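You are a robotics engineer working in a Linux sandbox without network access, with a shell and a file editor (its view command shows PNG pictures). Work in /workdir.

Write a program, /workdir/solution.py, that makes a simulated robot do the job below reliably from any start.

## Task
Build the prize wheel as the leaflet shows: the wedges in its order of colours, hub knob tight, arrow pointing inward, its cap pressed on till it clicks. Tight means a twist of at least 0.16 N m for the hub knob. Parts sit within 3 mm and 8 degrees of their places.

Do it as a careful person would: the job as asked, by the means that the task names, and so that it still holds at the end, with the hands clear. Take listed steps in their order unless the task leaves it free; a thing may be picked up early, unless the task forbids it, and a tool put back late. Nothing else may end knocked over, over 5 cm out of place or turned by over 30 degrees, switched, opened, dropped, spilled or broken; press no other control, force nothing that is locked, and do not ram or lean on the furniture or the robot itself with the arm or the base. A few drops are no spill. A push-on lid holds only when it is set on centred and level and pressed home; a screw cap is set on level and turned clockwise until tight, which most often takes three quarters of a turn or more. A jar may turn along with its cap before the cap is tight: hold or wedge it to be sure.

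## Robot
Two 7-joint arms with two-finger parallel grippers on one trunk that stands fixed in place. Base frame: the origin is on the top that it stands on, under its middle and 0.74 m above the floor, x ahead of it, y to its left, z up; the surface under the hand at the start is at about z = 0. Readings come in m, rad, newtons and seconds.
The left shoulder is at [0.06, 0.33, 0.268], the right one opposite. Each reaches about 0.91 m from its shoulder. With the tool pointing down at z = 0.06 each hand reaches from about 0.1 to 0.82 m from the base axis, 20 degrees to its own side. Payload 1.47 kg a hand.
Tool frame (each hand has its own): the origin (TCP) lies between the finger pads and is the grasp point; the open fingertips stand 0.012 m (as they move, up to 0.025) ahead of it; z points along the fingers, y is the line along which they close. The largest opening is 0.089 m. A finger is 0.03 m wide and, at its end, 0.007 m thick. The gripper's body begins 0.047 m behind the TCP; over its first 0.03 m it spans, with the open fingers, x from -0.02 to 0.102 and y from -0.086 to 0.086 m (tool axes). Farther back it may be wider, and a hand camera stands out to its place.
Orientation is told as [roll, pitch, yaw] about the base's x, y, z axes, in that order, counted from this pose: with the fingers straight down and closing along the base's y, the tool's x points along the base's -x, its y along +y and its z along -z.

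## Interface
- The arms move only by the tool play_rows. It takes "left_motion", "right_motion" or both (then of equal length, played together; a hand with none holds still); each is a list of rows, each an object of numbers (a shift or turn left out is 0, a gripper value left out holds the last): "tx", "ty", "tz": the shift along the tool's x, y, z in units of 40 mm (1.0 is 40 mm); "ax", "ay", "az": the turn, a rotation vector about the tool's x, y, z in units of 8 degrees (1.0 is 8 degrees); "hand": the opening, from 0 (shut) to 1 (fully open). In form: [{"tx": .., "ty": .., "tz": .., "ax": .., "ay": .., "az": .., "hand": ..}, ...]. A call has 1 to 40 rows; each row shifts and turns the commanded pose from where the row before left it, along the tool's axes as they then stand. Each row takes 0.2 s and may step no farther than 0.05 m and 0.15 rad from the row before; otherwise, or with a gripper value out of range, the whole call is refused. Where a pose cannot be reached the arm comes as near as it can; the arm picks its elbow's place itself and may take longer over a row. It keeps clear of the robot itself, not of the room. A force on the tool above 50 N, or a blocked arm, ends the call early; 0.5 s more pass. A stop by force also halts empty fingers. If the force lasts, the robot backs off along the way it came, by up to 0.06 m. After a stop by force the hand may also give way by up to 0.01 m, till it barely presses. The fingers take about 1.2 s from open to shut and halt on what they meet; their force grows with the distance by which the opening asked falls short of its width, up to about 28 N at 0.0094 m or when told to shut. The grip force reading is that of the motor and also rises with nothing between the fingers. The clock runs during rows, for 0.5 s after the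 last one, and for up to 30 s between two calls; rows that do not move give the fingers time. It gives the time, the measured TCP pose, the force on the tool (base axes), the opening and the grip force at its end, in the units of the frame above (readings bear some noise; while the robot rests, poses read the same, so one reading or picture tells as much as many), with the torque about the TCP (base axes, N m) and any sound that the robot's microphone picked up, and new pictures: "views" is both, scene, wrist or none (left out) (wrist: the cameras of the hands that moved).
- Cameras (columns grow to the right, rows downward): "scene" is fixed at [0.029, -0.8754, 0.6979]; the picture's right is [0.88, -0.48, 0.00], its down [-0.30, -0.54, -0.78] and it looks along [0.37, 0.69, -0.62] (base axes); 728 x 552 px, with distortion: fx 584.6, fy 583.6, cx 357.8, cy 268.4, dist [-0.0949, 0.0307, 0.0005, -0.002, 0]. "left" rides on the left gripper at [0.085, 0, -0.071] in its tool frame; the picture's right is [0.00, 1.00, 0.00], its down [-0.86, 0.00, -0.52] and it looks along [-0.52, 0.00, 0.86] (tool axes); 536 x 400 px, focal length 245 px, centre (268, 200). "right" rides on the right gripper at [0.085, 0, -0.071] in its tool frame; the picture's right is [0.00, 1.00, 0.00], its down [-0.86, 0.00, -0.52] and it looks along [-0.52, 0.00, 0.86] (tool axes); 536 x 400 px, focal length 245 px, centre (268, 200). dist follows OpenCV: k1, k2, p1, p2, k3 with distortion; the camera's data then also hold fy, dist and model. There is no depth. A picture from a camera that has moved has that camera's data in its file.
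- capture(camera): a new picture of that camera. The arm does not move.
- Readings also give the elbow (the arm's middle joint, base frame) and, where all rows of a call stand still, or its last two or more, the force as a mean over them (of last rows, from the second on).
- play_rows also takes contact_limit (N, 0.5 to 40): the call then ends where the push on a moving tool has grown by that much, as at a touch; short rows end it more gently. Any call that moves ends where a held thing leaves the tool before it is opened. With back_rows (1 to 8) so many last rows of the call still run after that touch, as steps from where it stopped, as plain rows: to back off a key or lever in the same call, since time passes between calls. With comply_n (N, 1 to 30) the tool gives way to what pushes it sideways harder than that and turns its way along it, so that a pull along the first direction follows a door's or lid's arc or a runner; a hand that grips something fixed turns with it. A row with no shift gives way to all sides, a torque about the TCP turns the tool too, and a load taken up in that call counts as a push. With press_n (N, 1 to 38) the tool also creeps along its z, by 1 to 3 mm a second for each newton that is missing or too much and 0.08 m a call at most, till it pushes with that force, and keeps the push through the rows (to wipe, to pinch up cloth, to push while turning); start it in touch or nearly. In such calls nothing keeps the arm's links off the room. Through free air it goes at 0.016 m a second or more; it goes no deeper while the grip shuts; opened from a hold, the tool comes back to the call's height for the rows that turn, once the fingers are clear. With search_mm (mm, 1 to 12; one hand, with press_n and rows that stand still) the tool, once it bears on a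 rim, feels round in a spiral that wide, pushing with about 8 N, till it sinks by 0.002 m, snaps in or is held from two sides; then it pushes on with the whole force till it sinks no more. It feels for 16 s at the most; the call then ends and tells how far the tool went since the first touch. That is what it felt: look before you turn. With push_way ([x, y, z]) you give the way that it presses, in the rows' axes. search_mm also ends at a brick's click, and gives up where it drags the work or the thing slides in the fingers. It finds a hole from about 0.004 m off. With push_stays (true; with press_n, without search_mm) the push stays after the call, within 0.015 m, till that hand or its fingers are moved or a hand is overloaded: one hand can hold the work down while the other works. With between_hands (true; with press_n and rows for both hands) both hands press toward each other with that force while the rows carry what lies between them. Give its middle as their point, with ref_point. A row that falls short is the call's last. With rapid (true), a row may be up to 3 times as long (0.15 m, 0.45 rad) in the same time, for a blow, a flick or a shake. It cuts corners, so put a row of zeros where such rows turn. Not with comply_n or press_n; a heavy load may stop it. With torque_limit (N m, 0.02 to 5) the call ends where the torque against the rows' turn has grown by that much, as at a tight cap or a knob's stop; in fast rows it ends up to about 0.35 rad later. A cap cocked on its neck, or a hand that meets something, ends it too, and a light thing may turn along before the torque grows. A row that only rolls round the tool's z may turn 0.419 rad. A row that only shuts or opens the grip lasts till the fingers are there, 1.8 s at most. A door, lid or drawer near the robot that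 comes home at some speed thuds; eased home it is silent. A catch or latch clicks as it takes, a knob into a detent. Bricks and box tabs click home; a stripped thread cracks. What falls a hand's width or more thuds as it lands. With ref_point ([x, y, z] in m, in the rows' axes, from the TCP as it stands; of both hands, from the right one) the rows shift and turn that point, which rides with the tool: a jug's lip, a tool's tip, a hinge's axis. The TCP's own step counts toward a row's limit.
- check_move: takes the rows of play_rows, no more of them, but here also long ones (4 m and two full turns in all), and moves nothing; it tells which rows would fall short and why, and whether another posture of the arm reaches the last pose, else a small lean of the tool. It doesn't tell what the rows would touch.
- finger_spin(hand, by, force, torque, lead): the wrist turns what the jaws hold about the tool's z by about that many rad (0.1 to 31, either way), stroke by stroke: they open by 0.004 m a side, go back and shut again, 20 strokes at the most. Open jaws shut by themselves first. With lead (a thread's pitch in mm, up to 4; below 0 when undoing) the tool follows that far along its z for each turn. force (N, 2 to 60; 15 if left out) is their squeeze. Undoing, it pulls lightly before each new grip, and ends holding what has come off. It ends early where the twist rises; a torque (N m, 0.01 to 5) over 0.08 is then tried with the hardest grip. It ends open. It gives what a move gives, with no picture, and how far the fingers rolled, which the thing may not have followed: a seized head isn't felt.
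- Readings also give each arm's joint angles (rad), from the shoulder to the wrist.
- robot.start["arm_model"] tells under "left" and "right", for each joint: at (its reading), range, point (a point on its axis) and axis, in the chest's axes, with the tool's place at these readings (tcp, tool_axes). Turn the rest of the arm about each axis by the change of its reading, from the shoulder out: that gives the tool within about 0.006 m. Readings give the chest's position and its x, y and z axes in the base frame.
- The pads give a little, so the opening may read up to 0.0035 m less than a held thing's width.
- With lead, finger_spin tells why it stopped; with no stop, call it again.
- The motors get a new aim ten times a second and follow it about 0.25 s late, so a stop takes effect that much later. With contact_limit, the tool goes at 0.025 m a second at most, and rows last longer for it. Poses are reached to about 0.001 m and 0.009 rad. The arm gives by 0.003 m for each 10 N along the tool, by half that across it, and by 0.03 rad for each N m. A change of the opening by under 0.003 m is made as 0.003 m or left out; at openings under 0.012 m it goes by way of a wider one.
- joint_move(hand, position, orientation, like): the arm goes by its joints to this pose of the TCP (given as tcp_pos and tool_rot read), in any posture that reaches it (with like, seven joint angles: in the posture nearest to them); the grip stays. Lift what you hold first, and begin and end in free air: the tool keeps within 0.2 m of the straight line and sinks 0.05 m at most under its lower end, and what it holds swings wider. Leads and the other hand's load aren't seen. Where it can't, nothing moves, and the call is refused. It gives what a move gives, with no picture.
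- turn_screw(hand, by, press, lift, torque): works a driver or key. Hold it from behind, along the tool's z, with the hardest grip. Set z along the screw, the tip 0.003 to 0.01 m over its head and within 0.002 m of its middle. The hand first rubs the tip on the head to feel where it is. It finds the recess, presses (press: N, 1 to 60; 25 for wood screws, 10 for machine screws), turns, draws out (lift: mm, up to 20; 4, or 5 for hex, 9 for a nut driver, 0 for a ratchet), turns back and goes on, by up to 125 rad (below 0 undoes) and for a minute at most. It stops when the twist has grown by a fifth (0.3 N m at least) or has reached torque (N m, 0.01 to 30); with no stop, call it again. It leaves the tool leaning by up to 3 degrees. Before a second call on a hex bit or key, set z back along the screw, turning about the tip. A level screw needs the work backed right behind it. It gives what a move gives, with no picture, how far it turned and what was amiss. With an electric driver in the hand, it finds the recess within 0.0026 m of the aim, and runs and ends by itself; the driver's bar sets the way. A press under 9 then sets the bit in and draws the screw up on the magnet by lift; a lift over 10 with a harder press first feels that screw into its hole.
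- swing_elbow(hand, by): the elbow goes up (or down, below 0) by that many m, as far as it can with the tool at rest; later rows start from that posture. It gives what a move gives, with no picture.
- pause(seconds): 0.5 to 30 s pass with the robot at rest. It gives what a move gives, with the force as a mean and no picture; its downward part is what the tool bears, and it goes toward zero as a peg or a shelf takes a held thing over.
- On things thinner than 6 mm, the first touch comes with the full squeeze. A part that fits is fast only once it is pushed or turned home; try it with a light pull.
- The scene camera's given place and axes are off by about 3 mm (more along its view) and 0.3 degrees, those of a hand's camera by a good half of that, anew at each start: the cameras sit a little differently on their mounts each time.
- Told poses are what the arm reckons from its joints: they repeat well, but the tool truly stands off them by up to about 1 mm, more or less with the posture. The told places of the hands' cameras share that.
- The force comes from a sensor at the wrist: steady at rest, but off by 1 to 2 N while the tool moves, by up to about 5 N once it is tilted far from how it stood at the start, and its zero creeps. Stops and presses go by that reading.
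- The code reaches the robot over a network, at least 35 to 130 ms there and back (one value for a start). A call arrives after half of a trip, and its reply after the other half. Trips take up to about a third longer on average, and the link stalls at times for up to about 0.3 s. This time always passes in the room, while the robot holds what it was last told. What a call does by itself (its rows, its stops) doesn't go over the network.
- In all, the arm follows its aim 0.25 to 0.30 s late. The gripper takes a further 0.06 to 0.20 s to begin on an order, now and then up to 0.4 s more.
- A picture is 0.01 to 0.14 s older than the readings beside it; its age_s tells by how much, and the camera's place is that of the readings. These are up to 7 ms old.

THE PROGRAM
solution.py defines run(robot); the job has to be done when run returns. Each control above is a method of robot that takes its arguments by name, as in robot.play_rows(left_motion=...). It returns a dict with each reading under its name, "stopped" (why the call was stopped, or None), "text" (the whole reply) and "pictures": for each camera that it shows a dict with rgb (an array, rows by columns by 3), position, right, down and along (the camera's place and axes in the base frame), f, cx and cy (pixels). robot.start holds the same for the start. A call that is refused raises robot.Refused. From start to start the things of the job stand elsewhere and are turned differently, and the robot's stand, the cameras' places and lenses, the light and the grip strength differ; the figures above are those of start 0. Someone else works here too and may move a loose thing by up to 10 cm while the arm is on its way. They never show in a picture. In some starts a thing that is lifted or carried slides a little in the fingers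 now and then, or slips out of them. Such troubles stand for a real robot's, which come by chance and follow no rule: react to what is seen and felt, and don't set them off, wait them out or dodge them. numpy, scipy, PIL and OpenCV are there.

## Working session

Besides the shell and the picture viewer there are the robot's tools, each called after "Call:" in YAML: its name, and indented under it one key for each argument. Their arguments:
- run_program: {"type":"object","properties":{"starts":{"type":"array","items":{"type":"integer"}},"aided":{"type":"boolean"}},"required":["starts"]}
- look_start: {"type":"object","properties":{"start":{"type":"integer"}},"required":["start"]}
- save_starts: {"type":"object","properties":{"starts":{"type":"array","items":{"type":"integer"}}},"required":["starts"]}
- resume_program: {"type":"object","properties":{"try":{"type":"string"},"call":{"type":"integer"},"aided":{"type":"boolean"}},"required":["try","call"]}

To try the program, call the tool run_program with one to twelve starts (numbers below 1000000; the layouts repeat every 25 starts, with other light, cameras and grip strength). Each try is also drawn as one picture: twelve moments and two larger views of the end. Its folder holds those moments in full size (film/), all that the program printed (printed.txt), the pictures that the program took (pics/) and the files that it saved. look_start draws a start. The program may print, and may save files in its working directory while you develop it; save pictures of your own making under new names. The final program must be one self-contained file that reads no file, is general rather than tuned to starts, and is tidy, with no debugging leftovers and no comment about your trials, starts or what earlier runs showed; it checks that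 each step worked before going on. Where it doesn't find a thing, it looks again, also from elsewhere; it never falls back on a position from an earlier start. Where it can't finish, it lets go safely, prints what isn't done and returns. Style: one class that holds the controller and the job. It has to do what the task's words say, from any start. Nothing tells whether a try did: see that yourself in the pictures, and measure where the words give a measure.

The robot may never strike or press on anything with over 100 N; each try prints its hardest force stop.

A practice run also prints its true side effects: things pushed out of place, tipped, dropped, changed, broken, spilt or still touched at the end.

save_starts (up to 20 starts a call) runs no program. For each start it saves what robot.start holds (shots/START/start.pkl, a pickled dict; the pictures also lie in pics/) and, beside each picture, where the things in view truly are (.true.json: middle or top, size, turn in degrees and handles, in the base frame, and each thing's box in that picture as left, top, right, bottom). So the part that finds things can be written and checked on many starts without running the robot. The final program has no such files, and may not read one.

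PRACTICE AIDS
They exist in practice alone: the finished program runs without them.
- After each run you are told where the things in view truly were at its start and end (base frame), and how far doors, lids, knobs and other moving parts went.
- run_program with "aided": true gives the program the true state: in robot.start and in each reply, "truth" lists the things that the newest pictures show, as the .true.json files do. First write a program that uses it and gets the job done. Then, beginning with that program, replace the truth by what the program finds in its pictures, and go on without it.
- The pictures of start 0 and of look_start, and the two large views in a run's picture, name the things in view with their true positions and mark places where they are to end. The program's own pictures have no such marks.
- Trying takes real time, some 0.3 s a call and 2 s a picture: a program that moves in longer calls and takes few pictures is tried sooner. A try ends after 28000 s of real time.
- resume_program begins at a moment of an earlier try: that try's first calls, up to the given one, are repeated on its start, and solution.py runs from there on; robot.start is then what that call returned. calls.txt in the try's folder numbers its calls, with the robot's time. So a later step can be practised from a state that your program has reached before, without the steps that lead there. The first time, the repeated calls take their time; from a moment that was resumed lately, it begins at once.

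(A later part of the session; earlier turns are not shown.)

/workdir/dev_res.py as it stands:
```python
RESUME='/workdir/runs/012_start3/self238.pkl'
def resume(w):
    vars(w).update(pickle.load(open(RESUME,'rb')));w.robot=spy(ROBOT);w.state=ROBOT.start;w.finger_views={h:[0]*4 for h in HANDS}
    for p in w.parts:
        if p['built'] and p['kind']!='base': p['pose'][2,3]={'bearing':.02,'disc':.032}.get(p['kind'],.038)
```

View /workdir/tmp/a.png

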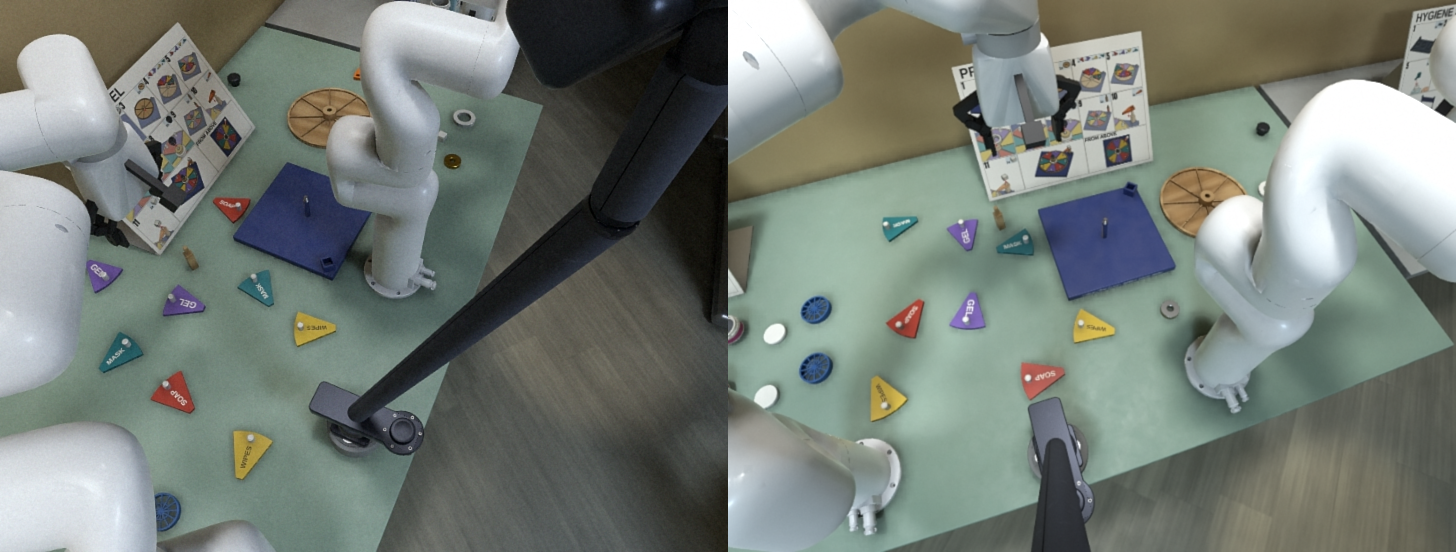

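```bash
cd /workdir && wc -l src/*.py dev_job.py dev_res.py && cat src/head.py src/job.py
```

```text
  217 src/ctl.py
  207 src/geo.py
   43 src/head.py
  540 src/job.py
  133 src/kin.py
   50 src/leaf.py
  118 src/parts.py
  167 src/see.py
   68 src/survey.py
   49 dev_job.py
    5 dev_res.py
 1597 total
"""Builds the prize wheel with two arms, guided by the cameras on the hands."""
import heapq
from itertools import chain

import cv2
import numpy as np
from numpy.linalg import inv, norm
from scipy.spatial.transform import Rotation

X, Y, Z = np.eye(3)
HANDS = ("left", "right")
DOWN = np.diag([-1.0, 1.0, -1.0])
LENS = np.array([[0, -0.85588, -0.51718, 0.085], [1, 0, 0, 0], [0, -0.51718, 0.85588, -0.071], [0, 0, 0, 1]])
WIDEST = 0.0888
CARRY_HEIGHT = 0.095
JOINT_ROOM = np.array([0.4, 0.4, 0.4, 0.16, 0.4, 0.4, 0.4])
FAINT_EDGE = 2.0
FIXED = 1e-4
FAIR, SURE = 0.4, 0.62
STOPOVER = 2.0
KNOB_TORQUE = 0.24
HARDEST_PUSH = 40
OPPONENT_COLOURS = np.array([[0.33, 0.9, -0.45], [0.34, -0.9, -0.45], [0.33, 0, 0.9]], np.float32)
OFF_TABLE = 0.075
TABLE_TINT = np.array([-0.12, -0.08])

# Colours as ranges of hue (degrees), saturation and log brightness against the table.
COLOURS = {
    "blue": ((86, 140), (0.15, 9), (-9, 9)),
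    "purple": ((45, 88), (0.18, 9), (-9, 9)),
    "red": ((-30, 20), (0.25, 9), (-9, 9)),
    "orange": ((-72, -32), (0.38, 9), (-9, 9)),
    "wood": ((-85, -35), (0.13, 0.6), (-9, 9)),
    "yellow": ((-100, -66), (0.25, 9), (-9, 9)),
    "brass": ((-105, -50), (0.12, 9), (-9, 9)),
    "teal": ((150, 195), (0.18, 9), (-9, 9)),
    "white": ((0, 360), (0, 0.09), (-0.6, 9)),
    "steel": ((0, 360), (0, 0.25), (-9, 9)),
    "black": ((0, 360), (0, 0.2), (-9, -0.3)),
    "print": ((0, 360), (0.2, 9), (-9, 9)),
}



    def on_table(self, point):
        local = apply(inv(self.leaflet), point)[:2]
        return (local > WORK_AREA[0]).all() and (local < WORK_AREA[1]).all()

    def loose(self, kind):
        """The loose parts of a kind, the surest first."""
        return sorted((part for part in self.parts if part["kind"] == kind and not part["built"]),
                      key=lambda part: -part["score"])

    def work(self, *kinds):
        """The parts that are built in: all, or those of some kinds."""
        return [part for part in self.parts if part["built"] and part["kind"] in (kinds or SHAPES)]

    def add(self, kind, pose, score=1.0, built=False):
        self.parts.append({"kind": kind, "pose": pose, "score": score, "built": built})

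    def forget(self, *parts):
        self.parts = [known for known in self.parts if not any(known is part for part in parts)]

    def note(self, view, kinds=tuple(GRIPS)):
        """Bring the list of loose parts up to date with a view."""
        for part in self.work():
            view = without(view, silhouette(SHAPES[part["kind"]][0], part["pose"], view))
        for part in self.parts:
            model = SHAPES[part["kind"]][0]
            if not part["built"] and shown_share(model, part["pose"], view) == 1:
                shape = silhouette(model, part["pose"], view) > 0
                if np.mean((view["off table"][shape] > OFF_TABLE) | (view["light"][shape] < -0.8)) < 0.15:
                    self.forget(part)
        for kind, T, score in sightings(view, kinds, self.on_table):
            new = {"kind": kind, "pose": T}
            rivals = [part for part in self.parts if inside(new, part) or inside(part, new)]
            if score > 0.45 and all(not part["built"] and score > part["score"] for part in rivals):
                self.forget(*rivals)
                self.add(kind, T, score)

    def base_in(self, views):
        """The base's pose, with the socket in the right corner, if these views show that clearly."""
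        found = [(score, T) for view in views for _, T, score in sightings(view, ["base"], self.on_table)]
        if not found:
            return None
        model, T = SHAPES["base"][0], max(found, key=lambda item: item[0])[1]
        T = refine(model[:1], T, views, [0.005, 0.005, 0.0005, FIXED, FIXED, 0.03])[0]
        corners = [T @ frame(yaw=k * np.pi / 2) for k in range(4)]
        votes = np.zeros((4, len(views)))
        for k, j in np.ndindex(votes.shape):
            if in_sight(views[j], apply(corners[k], SOCKET[None, :3, 3]), 0.6)[0]:
                votes[k, j] = refine(model[1:2], corners[k], [views[j]], [0.002, 0.002] + [FIXED] * 4, (3, 2))[1]
        print("socket votes", votes.max(1).round(2).tolist())  #D
        second, first = np.sort(votes.max(1))[-2:]
        return corners[int(votes.max(1).argmax())] if first > max(0.55, second + 0.15) else None

    def find_base(self, near, views):
        """The base's pose, from these views or from further ones round a place."""
        cells = np.c_[np.vstack([circle(0.15, near[:2], 12), circle(0.07, near[:2], 4)]), np.full(16, SOCKET_TOP)]
        further = chain(self.survey(cells, 0.3), self.survey(cells, 0.2), self.survey(self.work_cells(), 0.3))
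        while (base := self.base_in(views)) is None:
            views = views[-5:] + [next(further, None)]
            if views[-1] is None:
                raise RuntimeError("the base is not to be seen")
        return base

    def take_stock(self):
        """Look the table over till the leaflet is read and the parts are found."""
        views = self.find_room()
        for hand, view in zip(HANDS, views):
            view["hidden"] |= self.screens(hand, view)
            self.note(view, tuple(SHAPES))
        further = self.survey(self.work_cells(), 0.3)
        while not all(sum(part["score"] > SURE for part in self.loose(kind)) > (kind in WEDGES) for kind in SHAPES):
            view = next(further, None)
            if view is None:
                break
            views.append(view)
            self.note(view, tuple(SHAPES))
        further = self.survey(apply(self.leaflet, leaflet_points([(-0.12, 0.15)] * 8)), 0.25)
        while (colours := read_colours(views, self.leaflet)) is None:
            views.append(next(further, None))
            if views[-1] is None:
                raise RuntimeError("the leaflet's colours cannot be read")
        self.colours = colours
        base = self.find_base(apply(self.leaflet, [-0.28, 0, 0]), views)
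        print("stock", len(views), self.colours, [(p["kind"], p["pose"][:2, 3].round(3).tolist(), round(float(p["score"]), 2)) for p in self.parts])  #D
        self.forget(*self.loose("base"))
        self.add("base", base, built=True)

    def find(self, kind, near):
        """A loose part of this kind; if none is known, it is looked for near a place and then everywhere."""
        cells = self.work_cells()
        close = cells[norm(cells[:, :2] - near[:2], axis=1) < 0.13]
        further = chain(self.survey(close, 0.25), self.survey(cells, 0.3), self.survey(cells, 0.18))
        while not any(part["score"] > SURE for part in self.loose(kind)):
            view = next(further, None)
            if view is None:
                break
            self.note(view)
            print("   looked for", kind, [round(p["score"], 2) for p in self.loose(kind)])  #D
            dev_lost(self, kind)  #D
        if not self.loose(kind):
            raise RuntimeError(f"the {kind} is not to be found")
        return self.loose(kind)[0]

    # The wheel as far as it is built

    def work_model(self, parts, T):
        """All that is built as one model in frame T; only these parts keep their edges, the rest just hide them."""
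        solids = [(part, *solid) for part in self.work()
                  for solid in placed(SHAPES[part["kind"]][0], inv(T) @ part["pose"])]
        model = []
        for part, edges, corners in solids:
            top = (corners if len(corners) else edges)[:, 2].max()
            edges = edges if any(part is wanted for wanted in parts) else edges[:0]
            for another, _, around in solids:
                if another is not part and len(around):
                    edges = edges[~encloses(around, edges[:, :3], 0.0002)]
            model.append((top, edges, corners))
        return [solid[1:] for solid in sorted(model, key=lambda solid: solid[0])]

    def shift(self, parts, change):
        for part in parts:
            part["pose"] = change @ part["pose"]

    def sight(self, anchor, view):
        """Fit the base, the wheel or the post to a view, with what sits on it; gives the support."""
        old, wheel = self.work(anchor)[0]["pose"], self.work("disc", *WEDGES, "ring", "spacer", "knob")
        parts = wheel if anchor == "disc" else self.work(anchor)
        model, T = self.work_model(parts, old), frame([*old[:2, 3], SEATS[anchor][1] if anchor in SEATS else 0], yaw_of(old))
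        if anchor == "post":
            self.sight("base", view)
            old, T = self.work("post")[0]["pose"], self.seats("post")[0]
            T, support = refine(model, T, [view], [0.0006, 0.0006, 0.0002, 0.001, 0.001, 0.02], (3, 2, 2))
        else:
            turns = np.linspace(-0.39, 0.39, 65) if anchor == "disc" else np.linspace(-0.03, 0.03, 7)
            T = search(model, T, [view], 0.003, turns)
            T, support = refine(model, T, [view], [0.002, 0.002, 0.0004, 0.001, 0.001, 0.02], (3, 2, 2))
        print("   sight", anchor, round(support, 2), vec(inv(old) @ T), round(T[2, 3] * 1e3, 1))  #D
        show(view, model, T, anchor)  #D
        if support > FAIR:
            self.shift(self.work("post", "arrow", "cap") if anchor == "post" else parts, T @ inv(old))
            if anchor == "base":
                self.shift(self.work("bearing", "post", "arrow", "cap"), T @ inv(old))
            if anchor == "disc":
                self.count_pockets(view)
            others = {"base": wheel, "disc": self.work("base", "bearing", "post", "arrow", "cap")}.get(anchor)
            if others:
                self.shift(others, frame([*(T - others[0]["pose"])[:2, 3], 0]))
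        return support

    def count_pockets(self, view):
        """Should the wheel have spun by whole pockets, tell by how many from the colours of its wedges."""
        disc = self.work("disc")[0]["pose"]
        spins = [disc @ frame(yaw=k * np.pi / 4) @ inv(disc) for k in range(8)]
        spots = [(x, y * (PEG_RADIUS + x), 0.008) for x in (-0.045, -0.03, -0.015) for y in (-0.25, 0.25)]
        votes = 0.7 * np.eye(8)[0]
        for part in self.work(*WEDGES):
            mask = colour_mask(view, part["kind"])
            votes += [sample(mask, project(view, apply(spin @ part["pose"], spots))).mean() for spin in spins]
        if votes.argmax(): print("   SPUN", votes)  #D
        self.shift(self.work("disc", *WEDGES), spins[int(votes.argmax())])

    def refind_work(self):
        """Look for the base anew, and take what is built on it along."""
        old = self.work("base")[0]["pose"]
        self.shift(self.work(), self.find_base(old[:3, 3], []) @ inv(old))

    def seats(self, kind):
        """The poses in which the next part of a kind would sit right."""
        anchor, level, _, _ = SEATS[kind]
        T = self.work(anchor)[0]["pose"] @ frame([0, 0, level - (SEATS[anchor][1] if anchor in SEATS else 0)])
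        if kind in WEDGES:
            return np.array([T @ frame(yaw=-len(self.work(*WEDGES)) * np.pi / 4) @ frame([PEG_RADIUS, 0, 0])])
        T = T @ SOCKET if kind == "post" else T @ frame(yaw=0.75 * np.pi) if kind == "disc" else T
        return np.array([T @ frame(yaw=yaw) for yaw in np.arange(0, 6.28, SHAPES[kind][2] or np.pi / 8)])

    # Planning how a part gets there

    def efforts(self, hand, poses, opening, lift, but=None):
        """The strain of coming down on each of these tool poses from a height, and the postures up there."""
        distinct, back = np.unique(poses.reshape(-1, 16).round(5) + 0.0, axis=0, return_inverse=True)
        low = distinct.reshape(-1, 4, 4)
        q, costs = self.postures(hand, np.vstack([low, raised(low, lift)]), opening, but, count=48)
        back = back.reshape(poses.shape[:-2])
        return costs.reshape(2, -1).max(0)[back], q[len(low):][back]

    def grips(self, part, leans):
        """Yield the ways to grip a loose part with these leans: hand, grasps, their strains, postures above."""
        for hand in HANDS:
            for lean in leans:
                poses = grasps(part["kind"], lean)
                costs, q = self.efforts(hand, part["pose"] @ poses, GRIPS[part["kind"]][0] + 0.022, 0.05, part)
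                usable = ranked(costs)
                if len(usable):
                    costs += 8 * lean ** 2 + 2 * abs(lean) + 0.1 * np.abs(q - self.joints(hand)).max(1)
                    yield hand, poses[usable], costs[usable], q[usable]

    def seating(self, hand, kind, poses, but=None):
        """For grasps of a part: the least strain of seating it, counting a poor view and the push after it."""
        seats, width = self.seats(kind), GRIPS[kind][0]
        costs = self.efforts(hand, seats[None] @ poses[:, None], width + 0.01, 0.04, but)[0].min(1)
        leaning = poses[:, 2, 2] > -0.999
        if kind in WEDGES:
            aside = np.abs(np.arctan2(poses[:, 0, 1], poses[:, 1, 1]))
            costs += np.where(aside < 1.2, 1.5 * aside ** 2, np.inf)
        elif leaning.any():
            costs[leaning] += np.inf if kind == "knob" else self.seating(hand, kind, grasps(kind, 0), but).min()
        return np.where(poses[:, 2, 2] < -0.9, costs, np.inf)

    def free_spots(self, kind, but=None):
        """Poses on the table where a part could be laid down, with room for the fingers."""
        size = norm(corners_of(SHAPES[kind][0])[:, :2], axis=1).max()
        cells = self.work_cells()
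        local = apply(inv(self.leaflet), cells)
        cells = cells[(np.abs(local[:, 1]) < 0.56 - size) & (local[:, 0] > -0.5 + size) & (cells[:, 0] > 0.08 + size)]
        balls = np.c_[cells[:, :2], np.full((len(cells), 2), [0.004, max(size + 0.012, 0.055)])][:, None]
        free = gap_to_solids(balls, self.solids(but) + self.fixtures("left") + self.fixtures("right")) > 0
        return np.array([frame(cell) for cell in cells[free]]).reshape(-1, 4, 4)

    def stopovers(self, kind, but=None):
        """Free poses on the table, and the strain of taking a part from there to its seat."""
        spots, upright = self.free_spots(kind, but), grasps(kind, 0)
        poses = (spots[:, None] @ np.array([frame(yaw=k * np.pi / 4) for k in range(8)])).reshape(-1, 4, 4)
        costs = np.full(len(poses), 20.0)
        for hand in HANDS if len(poses) else ():
            onward = self.seating(hand, kind, upright, but)
            lifting = self.efforts(hand, poses @ upright[onward.argmin()], GRIPS[kind][0] + 0.022, 0.08, but)[0]
            costs = np.minimum(costs, lifting + onward.min() + norm(poses[:, :2, 3] - self.seats(kind)[0, :2, 3], axis=1))
        return poses, costs

    def plans(self, part):
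        """Ways to take up a part, the easiest first: cost, hand, grasp, and whether it can then be seated."""
        kind, found, stops = part["kind"], [], None
        for leans in ((0,), (-0.2, 0.2, -0.4, 0.35), (-0.6, -0.8)):
< truncated lines 290-308 >
... cost = self.postures(hand, goal[None], opening, but, count=180)
        for lift in lifts if np.isfinite(cost[0]) else ():
            high, cost = self.postures(hand, raised(goal, lift)[None], self.opening(hand), near=low[0], count=180)
            if np.isfinite(cost[0]) and self.travel(hand, high[0], low[0]):
                return True
            if self.held[hand] and not self.holding(hand):
                break
        return False

    # Handling a part

    def holding(self, hand):
        """Whether the fingers still hold their part."""
        if self.held[hand] and "left the tool" in (self.state["stopped"] or ""):
            self.play(hand, [{}] * 5)
        if self.held[hand] and self.opening(hand) < 0.005:
            print("   LOST", self.held[hand]["kind"], vec(self.tool(hand)), self.sounds)  #D
            self.last_seen, self.held[hand] = self.tool(hand)[:3, 3], None
            self.rise(hand, 0.04, step=0.01)
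            self.grip(hand, WIDEST)
        return self.held[hand] is not None

    def load(self, hand):
        """The pose of the part in a hand."""
        return self.tool(hand) @ self.held[hand]["pose"]

    def pick(self, part, hand, grasp):
        """From above a part: find it again, grip it and lift it. Tells whether the hand has it."""
        kind, (width, height, _) = part["kind"], GRIPS[part["kind"]]
        model, _, period = SHAPES[kind]
        first, start = self.look(hand), self.tool(hand)
        T, support = recognise(kind, part["pose"], first)
        print("   seen", round(support, 2), vec(inv(part["pose"]) @ T))  #D
        show(first, model, T, "seen " + kind)  #D
        self.last_seen = part["pose"][:3, 3]
        if support < 0.55:
            self.forget(part)
            self.note(without(first, self.screens(hand, first)))
            return False
        part["pose"] = T
        over = corners_of(model)[:, 2].max() - height + 0.01
        self.move(hand, raised(T @ grasp, over), 0.02, min(width + 0.024, WIDEST))
        stopped = self.move(hand, T @ grasp, 0.005, contact_limit=5, views="wrist")
        second = self.view(hand)
        spread = [0.003, 0.003, 0.0003, FIXED, FIXED, 0.05 if period else FIXED]
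        T = refine(model, T, [first, second], spread, (6, 4, 3, 2))[0]
        support = refine(model, T, [second], [FIXED] * 6, (2,))[1]
        print("   at grasp", round(support, 2), vec(T), vec(inv(T @ grasp) @ self.tool(hand)), stopped[:50])  #D
        if not stopped and support > FAIR:
            self.settle(hand, T @ grasp, 0.0008)
            self.grip(hand, 0)
            if abs(self.opening(hand) - width) < 0.003:
                pose = inv(self.tool(hand)) @ T
                pose[1, 3] = 0
                self.held[hand] = {"kind": kind, "pose": pose}
                self.forget(part)
                self.rise(hand, (start - self.tool(hand))[2, 3], step=0.02)
                return self.holding(hand)
            print("   WIDTH", self.opening(hand))  #D
            self.grip(hand, min(width + 0.024, WIDEST))
        self.move(hand, start, 0.02)
        self.grip(hand, WIDEST)
        return False

    def in_hand(self, hand, view):
        """Measure where the part sits in the fingers; gives the view without it."""
        held = self.held[hand]
        model, _, period = SHAPES[held["kind"]]
        before = view["tool"] @ held["pose"]
        spread = [0.002, 0.002, 0.0003, 0.003, 0.003, 0.03 if period else FIXED]
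        T, support = refine(model, before, [view], spread, (5, 3, 2, 2))
        free, more = refine(model, before, [view], [0.004, 0.004, 0.004, 0.1, 0.1, 0.1 if period else FIXED], (10, 7, 5, 3, 2, 2))
        print("   in hand", round(support, 2), vec(inv(before) @ T), round(more, 2), vec(inv(before) @ free), self.opening(hand))  #D
        T = free if more > support + 0.15 else T
        show(view, model, T, held["kind"])  #D
        held["pose"] = inv(view["tool"]) @ T
        return without(view, silhouette(model, T, view))

    def carry(self, hand, poses, costs, height):
        """Take the held part to a height above the easiest of these poses; tells which one that is."""
        goals, opening = poses @ inv(self.held[hand]["pose"]), self.opening(hand) + 0.01
        lift = height - poses[0, 2, 3]
        strains, q = self.efforts(hand, goals, opening, lift)
        costs = costs + strains + 0.15 * np.abs(q - self.joints(hand)).max(1)
        for k in ranked(costs)[:6]:
            arrived = self.approach(hand, goals[k], (lift, lift + 0.04), opening)
            if not self.holding(hand):
                return None
            if arrived:
                return k
        return None

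    def release(self, hand):
        kind, self.held[hand] = self.held[hand]["kind"], None
        self.grip(hand, GRIPS[kind][0] + 0.012)

    def withdraw(self, hand):
        """Rise from a part that was let go, open the hand, and look."""
        rows = self.rows(hand, raised(self.tool(hand), max(0.045, 0.14 - self.tool(hand)[2, 3])), 0.015)
        self.play(hand, rows + [{"hand": 1.0}, {}, {}, {}], views="wrist")
        return self.view(hand)

    def put_down(self, hand):
        """Lay the held part on a free spot from which it is easily taken to its seat."""
        kind = self.held[hand]["kind"]
        spots, costs = self.stopovers(kind)
        for _ in range(3):
            k = self.carry(hand, spots, costs, CARRY_HEIGHT) if len(spots) else None
            if k is None:
                break
            self.in_hand(hand, self.look(hand))
            goal = spots[k] @ inv(self.held[hand]["pose"])
            self.move(hand, raised(goal, 0.035), 0.015)
            self.move(hand, raised(goal, 0.005), 0.005, contact_limit=5) or self.move(hand, raised(goal, -0.006), 0.0015, contact_limit=3)
            if not self.holding(hand):
                return
            print("   put down", vec(self.load(hand)))  #D
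            if self.load(hand)[2, 3] < 0.005:
                self.add(kind, frame([*self.load(hand)[:2, 3], 0], yaw_of(self.load(hand))))
                self.release(hand)
                self.withdraw(hand)
                return
            self.rise(hand, CARRY_HEIGHT, step=0.015)
            costs[norm(spots[:, :2, 3] - spots[k, :2, 3], axis=1) < 0.1] = np.inf
        if self.holding(hand):
            raise RuntimeError(f"there is no place to lay the {kind} down")

    def insert(self, hand, way):
        """From above its seat, lower the held part in; gives how high it then stands, if it went in."""
        kind = self.held[hand]["kind"]
        anchor, level, mouth, clear = SEATS[kind]
        hover = clear - level + 0.003

        def goal(height):
            return raised(self.seats(kind)[way], height) @ inv(self.held[hand]["pose"])

        def standing():
            return (self.load(hand) - self.seats(kind)[way])[2, 3]

        view = self.in_hand(hand, self.look(hand))
        if kind != "disc" and self.sight(anchor, view) < FAIR:
            return None
        self.move(hand, goal(hover + 0.008), 0.015)
        self.move(hand, goal(hover), 0.004, contact_limit=5, views="wrist")
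        for attempt, probe in enumerate(PROBES):
            if not self.holding(hand):
                return None
            if attempt < 2:
                view = self.in_hand(hand, self.view(hand))
                if kind != "disc":
                    self.sight(anchor, view)
            aside = frame([*(self.tool(hand)[:2, :2] @ probe), 0])
            self.settle(hand, aside @ goal(min(standing(), hover)))
            self.rise(hand, -standing() - 0.004, step=0.002, contact_limit=3 if kind in WEDGES else 5)
            if not self.holding(hand):
                return None
            print("   lower", attempt, vec(inv(self.seats(kind)[way]) @ self.load(hand)), self.state[hand + "_force"], self.state[hand + "_torque"], (self.state["stopped"] or "FREE")[:16])  #D
            if kind == "knob" and self.catch_thread(hand):
                return standing()
            if kind not in WEDGES + ("knob",) and 0.0015 < standing() < mouth - level + 0.001:
                self.rise(hand, -standing() - 0.004, step=0.002, contact_limit=11)
                if not self.holding(hand):
                    return None
                print("   firmly", vec(inv(self.seats(kind)[way]) @ self.load(hand)), self.state[hand + "_force"], self.sounds)  #D
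            if kind != "knob" and standing() < mouth - level - (0.0015 if kind == "bearing" else 0.0035):
                return standing()
            self.rise(hand, 0.003 if attempt else hover - standing(), step=0.004, views="none" if attempt else "wrist")
        return None

    def catch_thread(self, hand):
        """Start the knob on its stud, and tell by a light pull whether the thread has caught."""
        room = self.state[hand + " joints allow a turn about the tool's z of"]
        self.play(hand, [{}] * 2 + [{"az": 2.0}] * int(min(max(room) - 0.2, 3.2) / np.radians(16)), press_n=4, torque_limit=0.15)
        if not self.holding(hand):
            return False
        print("   turned", room, vec(self.load(hand)), self.state[hand + "_force"], self.state["stopped"])  #D
        self.rise(hand, 0.002)
        slack = self.state[hand + "_force"][2]
        caught = "force" in self.rise(hand, 0.006, step=0.001, contact_limit=3)
        print("   pulled", caught, slack, vec(self.load(hand)), self.state[hand + "_force"], self.state["stopped"])  #D
        return caught

    def tighten(self, hand):
        """Screw the knob down till it takes the torque."""
        for _ in range(5):
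            self.state = self.robot.finger_spin(hand=hand, by=25, force=25, torque=KNOB_TORQUE, lead=1.25)
            print("   spin", self.state["t"], vec(self.load(hand)), self.opening(hand), words(self.state))  #D
            if "rose to the torque" in (self.state["stopped"] or ""):
                return True
        return False

    def push_home(self, hand, kind, seat, standing):
        """Push a part down with the fingertips; gives how high it stands afterwards."""
        opening, top = PUSHES[kind]
        yaw = np.arctan2(-self.tool(hand)[0, 1], self.tool(hand)[1, 1])
        home = frame(seat[:3, 3] + (top + fingertip(opening)) * Z, yaw) @ frame(axes=DOWN)
        self.rise(hand, top - GRIPS[kind][1] + 0.01, step=0.01)
        self.grip(hand, opening)
        self.move(hand, raised(home, standing + 0.006), 0.005, contact_limit=5)
        for _ in range(8):
            goal = raised(home, max((self.tool(hand) - home)[2, 3] - 0.03, -0.025))
            limit = float(np.clip(HARDEST_PUSH - self.state[hand + "_force"][2], 3, HARDEST_PUSH))
            stopped = self.move(hand, goal, 0.004, contact_limit=limit)
            print("   push", ((self.tool(hand) - home)[:3, 3] * 1e3).round(1), self.state[hand + "_force"], stopped[30:60], self.sounds)  #D
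            if "force" in stopped:
                break
        return (self.tool(hand) - home)[2, 3]

    def wedge_lies(self, seat, view):
        """Where a wedge that was let go lies, and whether that is flat in its pocket."""
        wedge, anchor = self.parts[-1], self.work("disc")[0]["pose"]
        self.sight("disc", view)
        seat = self.work("disc")[0]["pose"] @ inv(anchor) @ seat
        model = self.work_model([wedge], seat)
        T, support = refine(model, seat, [view], [0.002, 0.002, 0.002, 0.04, 0.04, 0.03], (4, 3, 2, 2))
        print("   result", round(support, 2), vec(inv(seat) @ T))  #D
        show(view, model, T, "result")  #D
        return T, True

    def seat(self, hand):
        """Take the held part to its seat and leave it there; tells whether it sits right."""
        kind = self.held[hand]["kind"]
        way = self.carry(hand, self.seats(kind), 0, max(CARRY_HEIGHT, SEATS[kind][3] + 0.02))
        self.sounds = ""
        standing = None if way is None else self.insert(hand, way)
        if standing is None:
            if way is not None and self.holding(hand):
                self.rise(hand, SEATS[kind][3] + 0.02 - self.load(hand)[2, 3], step=0.01)
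            if self.holding(hand):
                dev_stop("not inserted")  #D
                self.put_down(hand)
                self.refind_work()
            return False
        seat = self.seats(kind)[way if kind in ("bearing", "cap") else 0]
        sits = self.tighten(hand) if kind == "knob" else True
        self.release(hand)
        if kind in PUSHES and (standing > 0.0015 or kind == "cap"):
            standing = self.push_home(hand, kind, seat, standing)
            sits = standing < 0.002 and (kind != "cap" or "snap" in self.sounds)
        self.add(kind, seat, built=True)
        view = self.withdraw(hand)
        if kind in WEDGES:
            self.wedge_lies(seat, view)
        else:
            self.sight({"bearing": "base", "post": "post", "arrow": "post", "cap": "post"}.get(kind, "disc"), view)
        if not sits: dev_stop("does not sit")  #D
        return sits

    # The job

    def fit(self, kind):
        """Fetch a part of this kind and build it in, starting over after each setback."""
        for _ in range(10):
            part = self.find(kind, self.last_seen)
            lift = max(CARRY_HEIGHT - part["pose"][2, 3], 0.05)
            for cost, hand, grasp, direct in self.plans(part)[:8]:
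                print(f"t={self.state['t']} c{len(LOG)}", kind, hand, round(cost, 2), "direct" if direct else "RELAY", "lean", round(np.arcsin(grasp[2, 0]), 2), "yaw", round(np.arctan2(grasp[0, 1], grasp[1, 1]), 2))  #D
                if kind == "disc" and direct:
                    self.scout(hand, grasp)
                if self.approach(hand, part["pose"] @ grasp, (lift, 0.07, 0.05), GRIPS[kind][0] + 0.022, part):
                    break
            else:
                raise RuntimeError(f"the {kind} is out of reach")
            if self.pick(part, hand, grasp):
                if not direct:
                    self.put_down(hand)
                elif self.seat(hand):
                    dev_done(self)  #D
                    return
        raise RuntimeError(f"the {kind} could not be fitted")

    def scout(self, hand, grasp):
        """Sight the axle with the hand that is to bring the disc, which will hide it."""
        goals = self.seats("disc") @ grasp
        for _ in range(2):
            for k in ranked(self.efforts(hand, goals, WIDEST, 0.08)[0])[:4]:
                if self.approach(hand, raised(goals[k], 0.05), (0.03,), WIDEST):
                    if self.sight("base", self.look(hand)) > FAIR:
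                        return
                    break
            self.refind_work()
            goals = self.seats("disc") @ grasp

    def build(self):
        if not self.parts:  #D
            self.take_stock()
        self.last_seen = self.work("base")[0]["pose"][:3, 3]
        for kind in ["bearing", "disc", *self.colours, "ring", "spacer", "knob", "post", "arrow", "cap"][len(self.work()) - 1:]:
            self.fit(kind)
```

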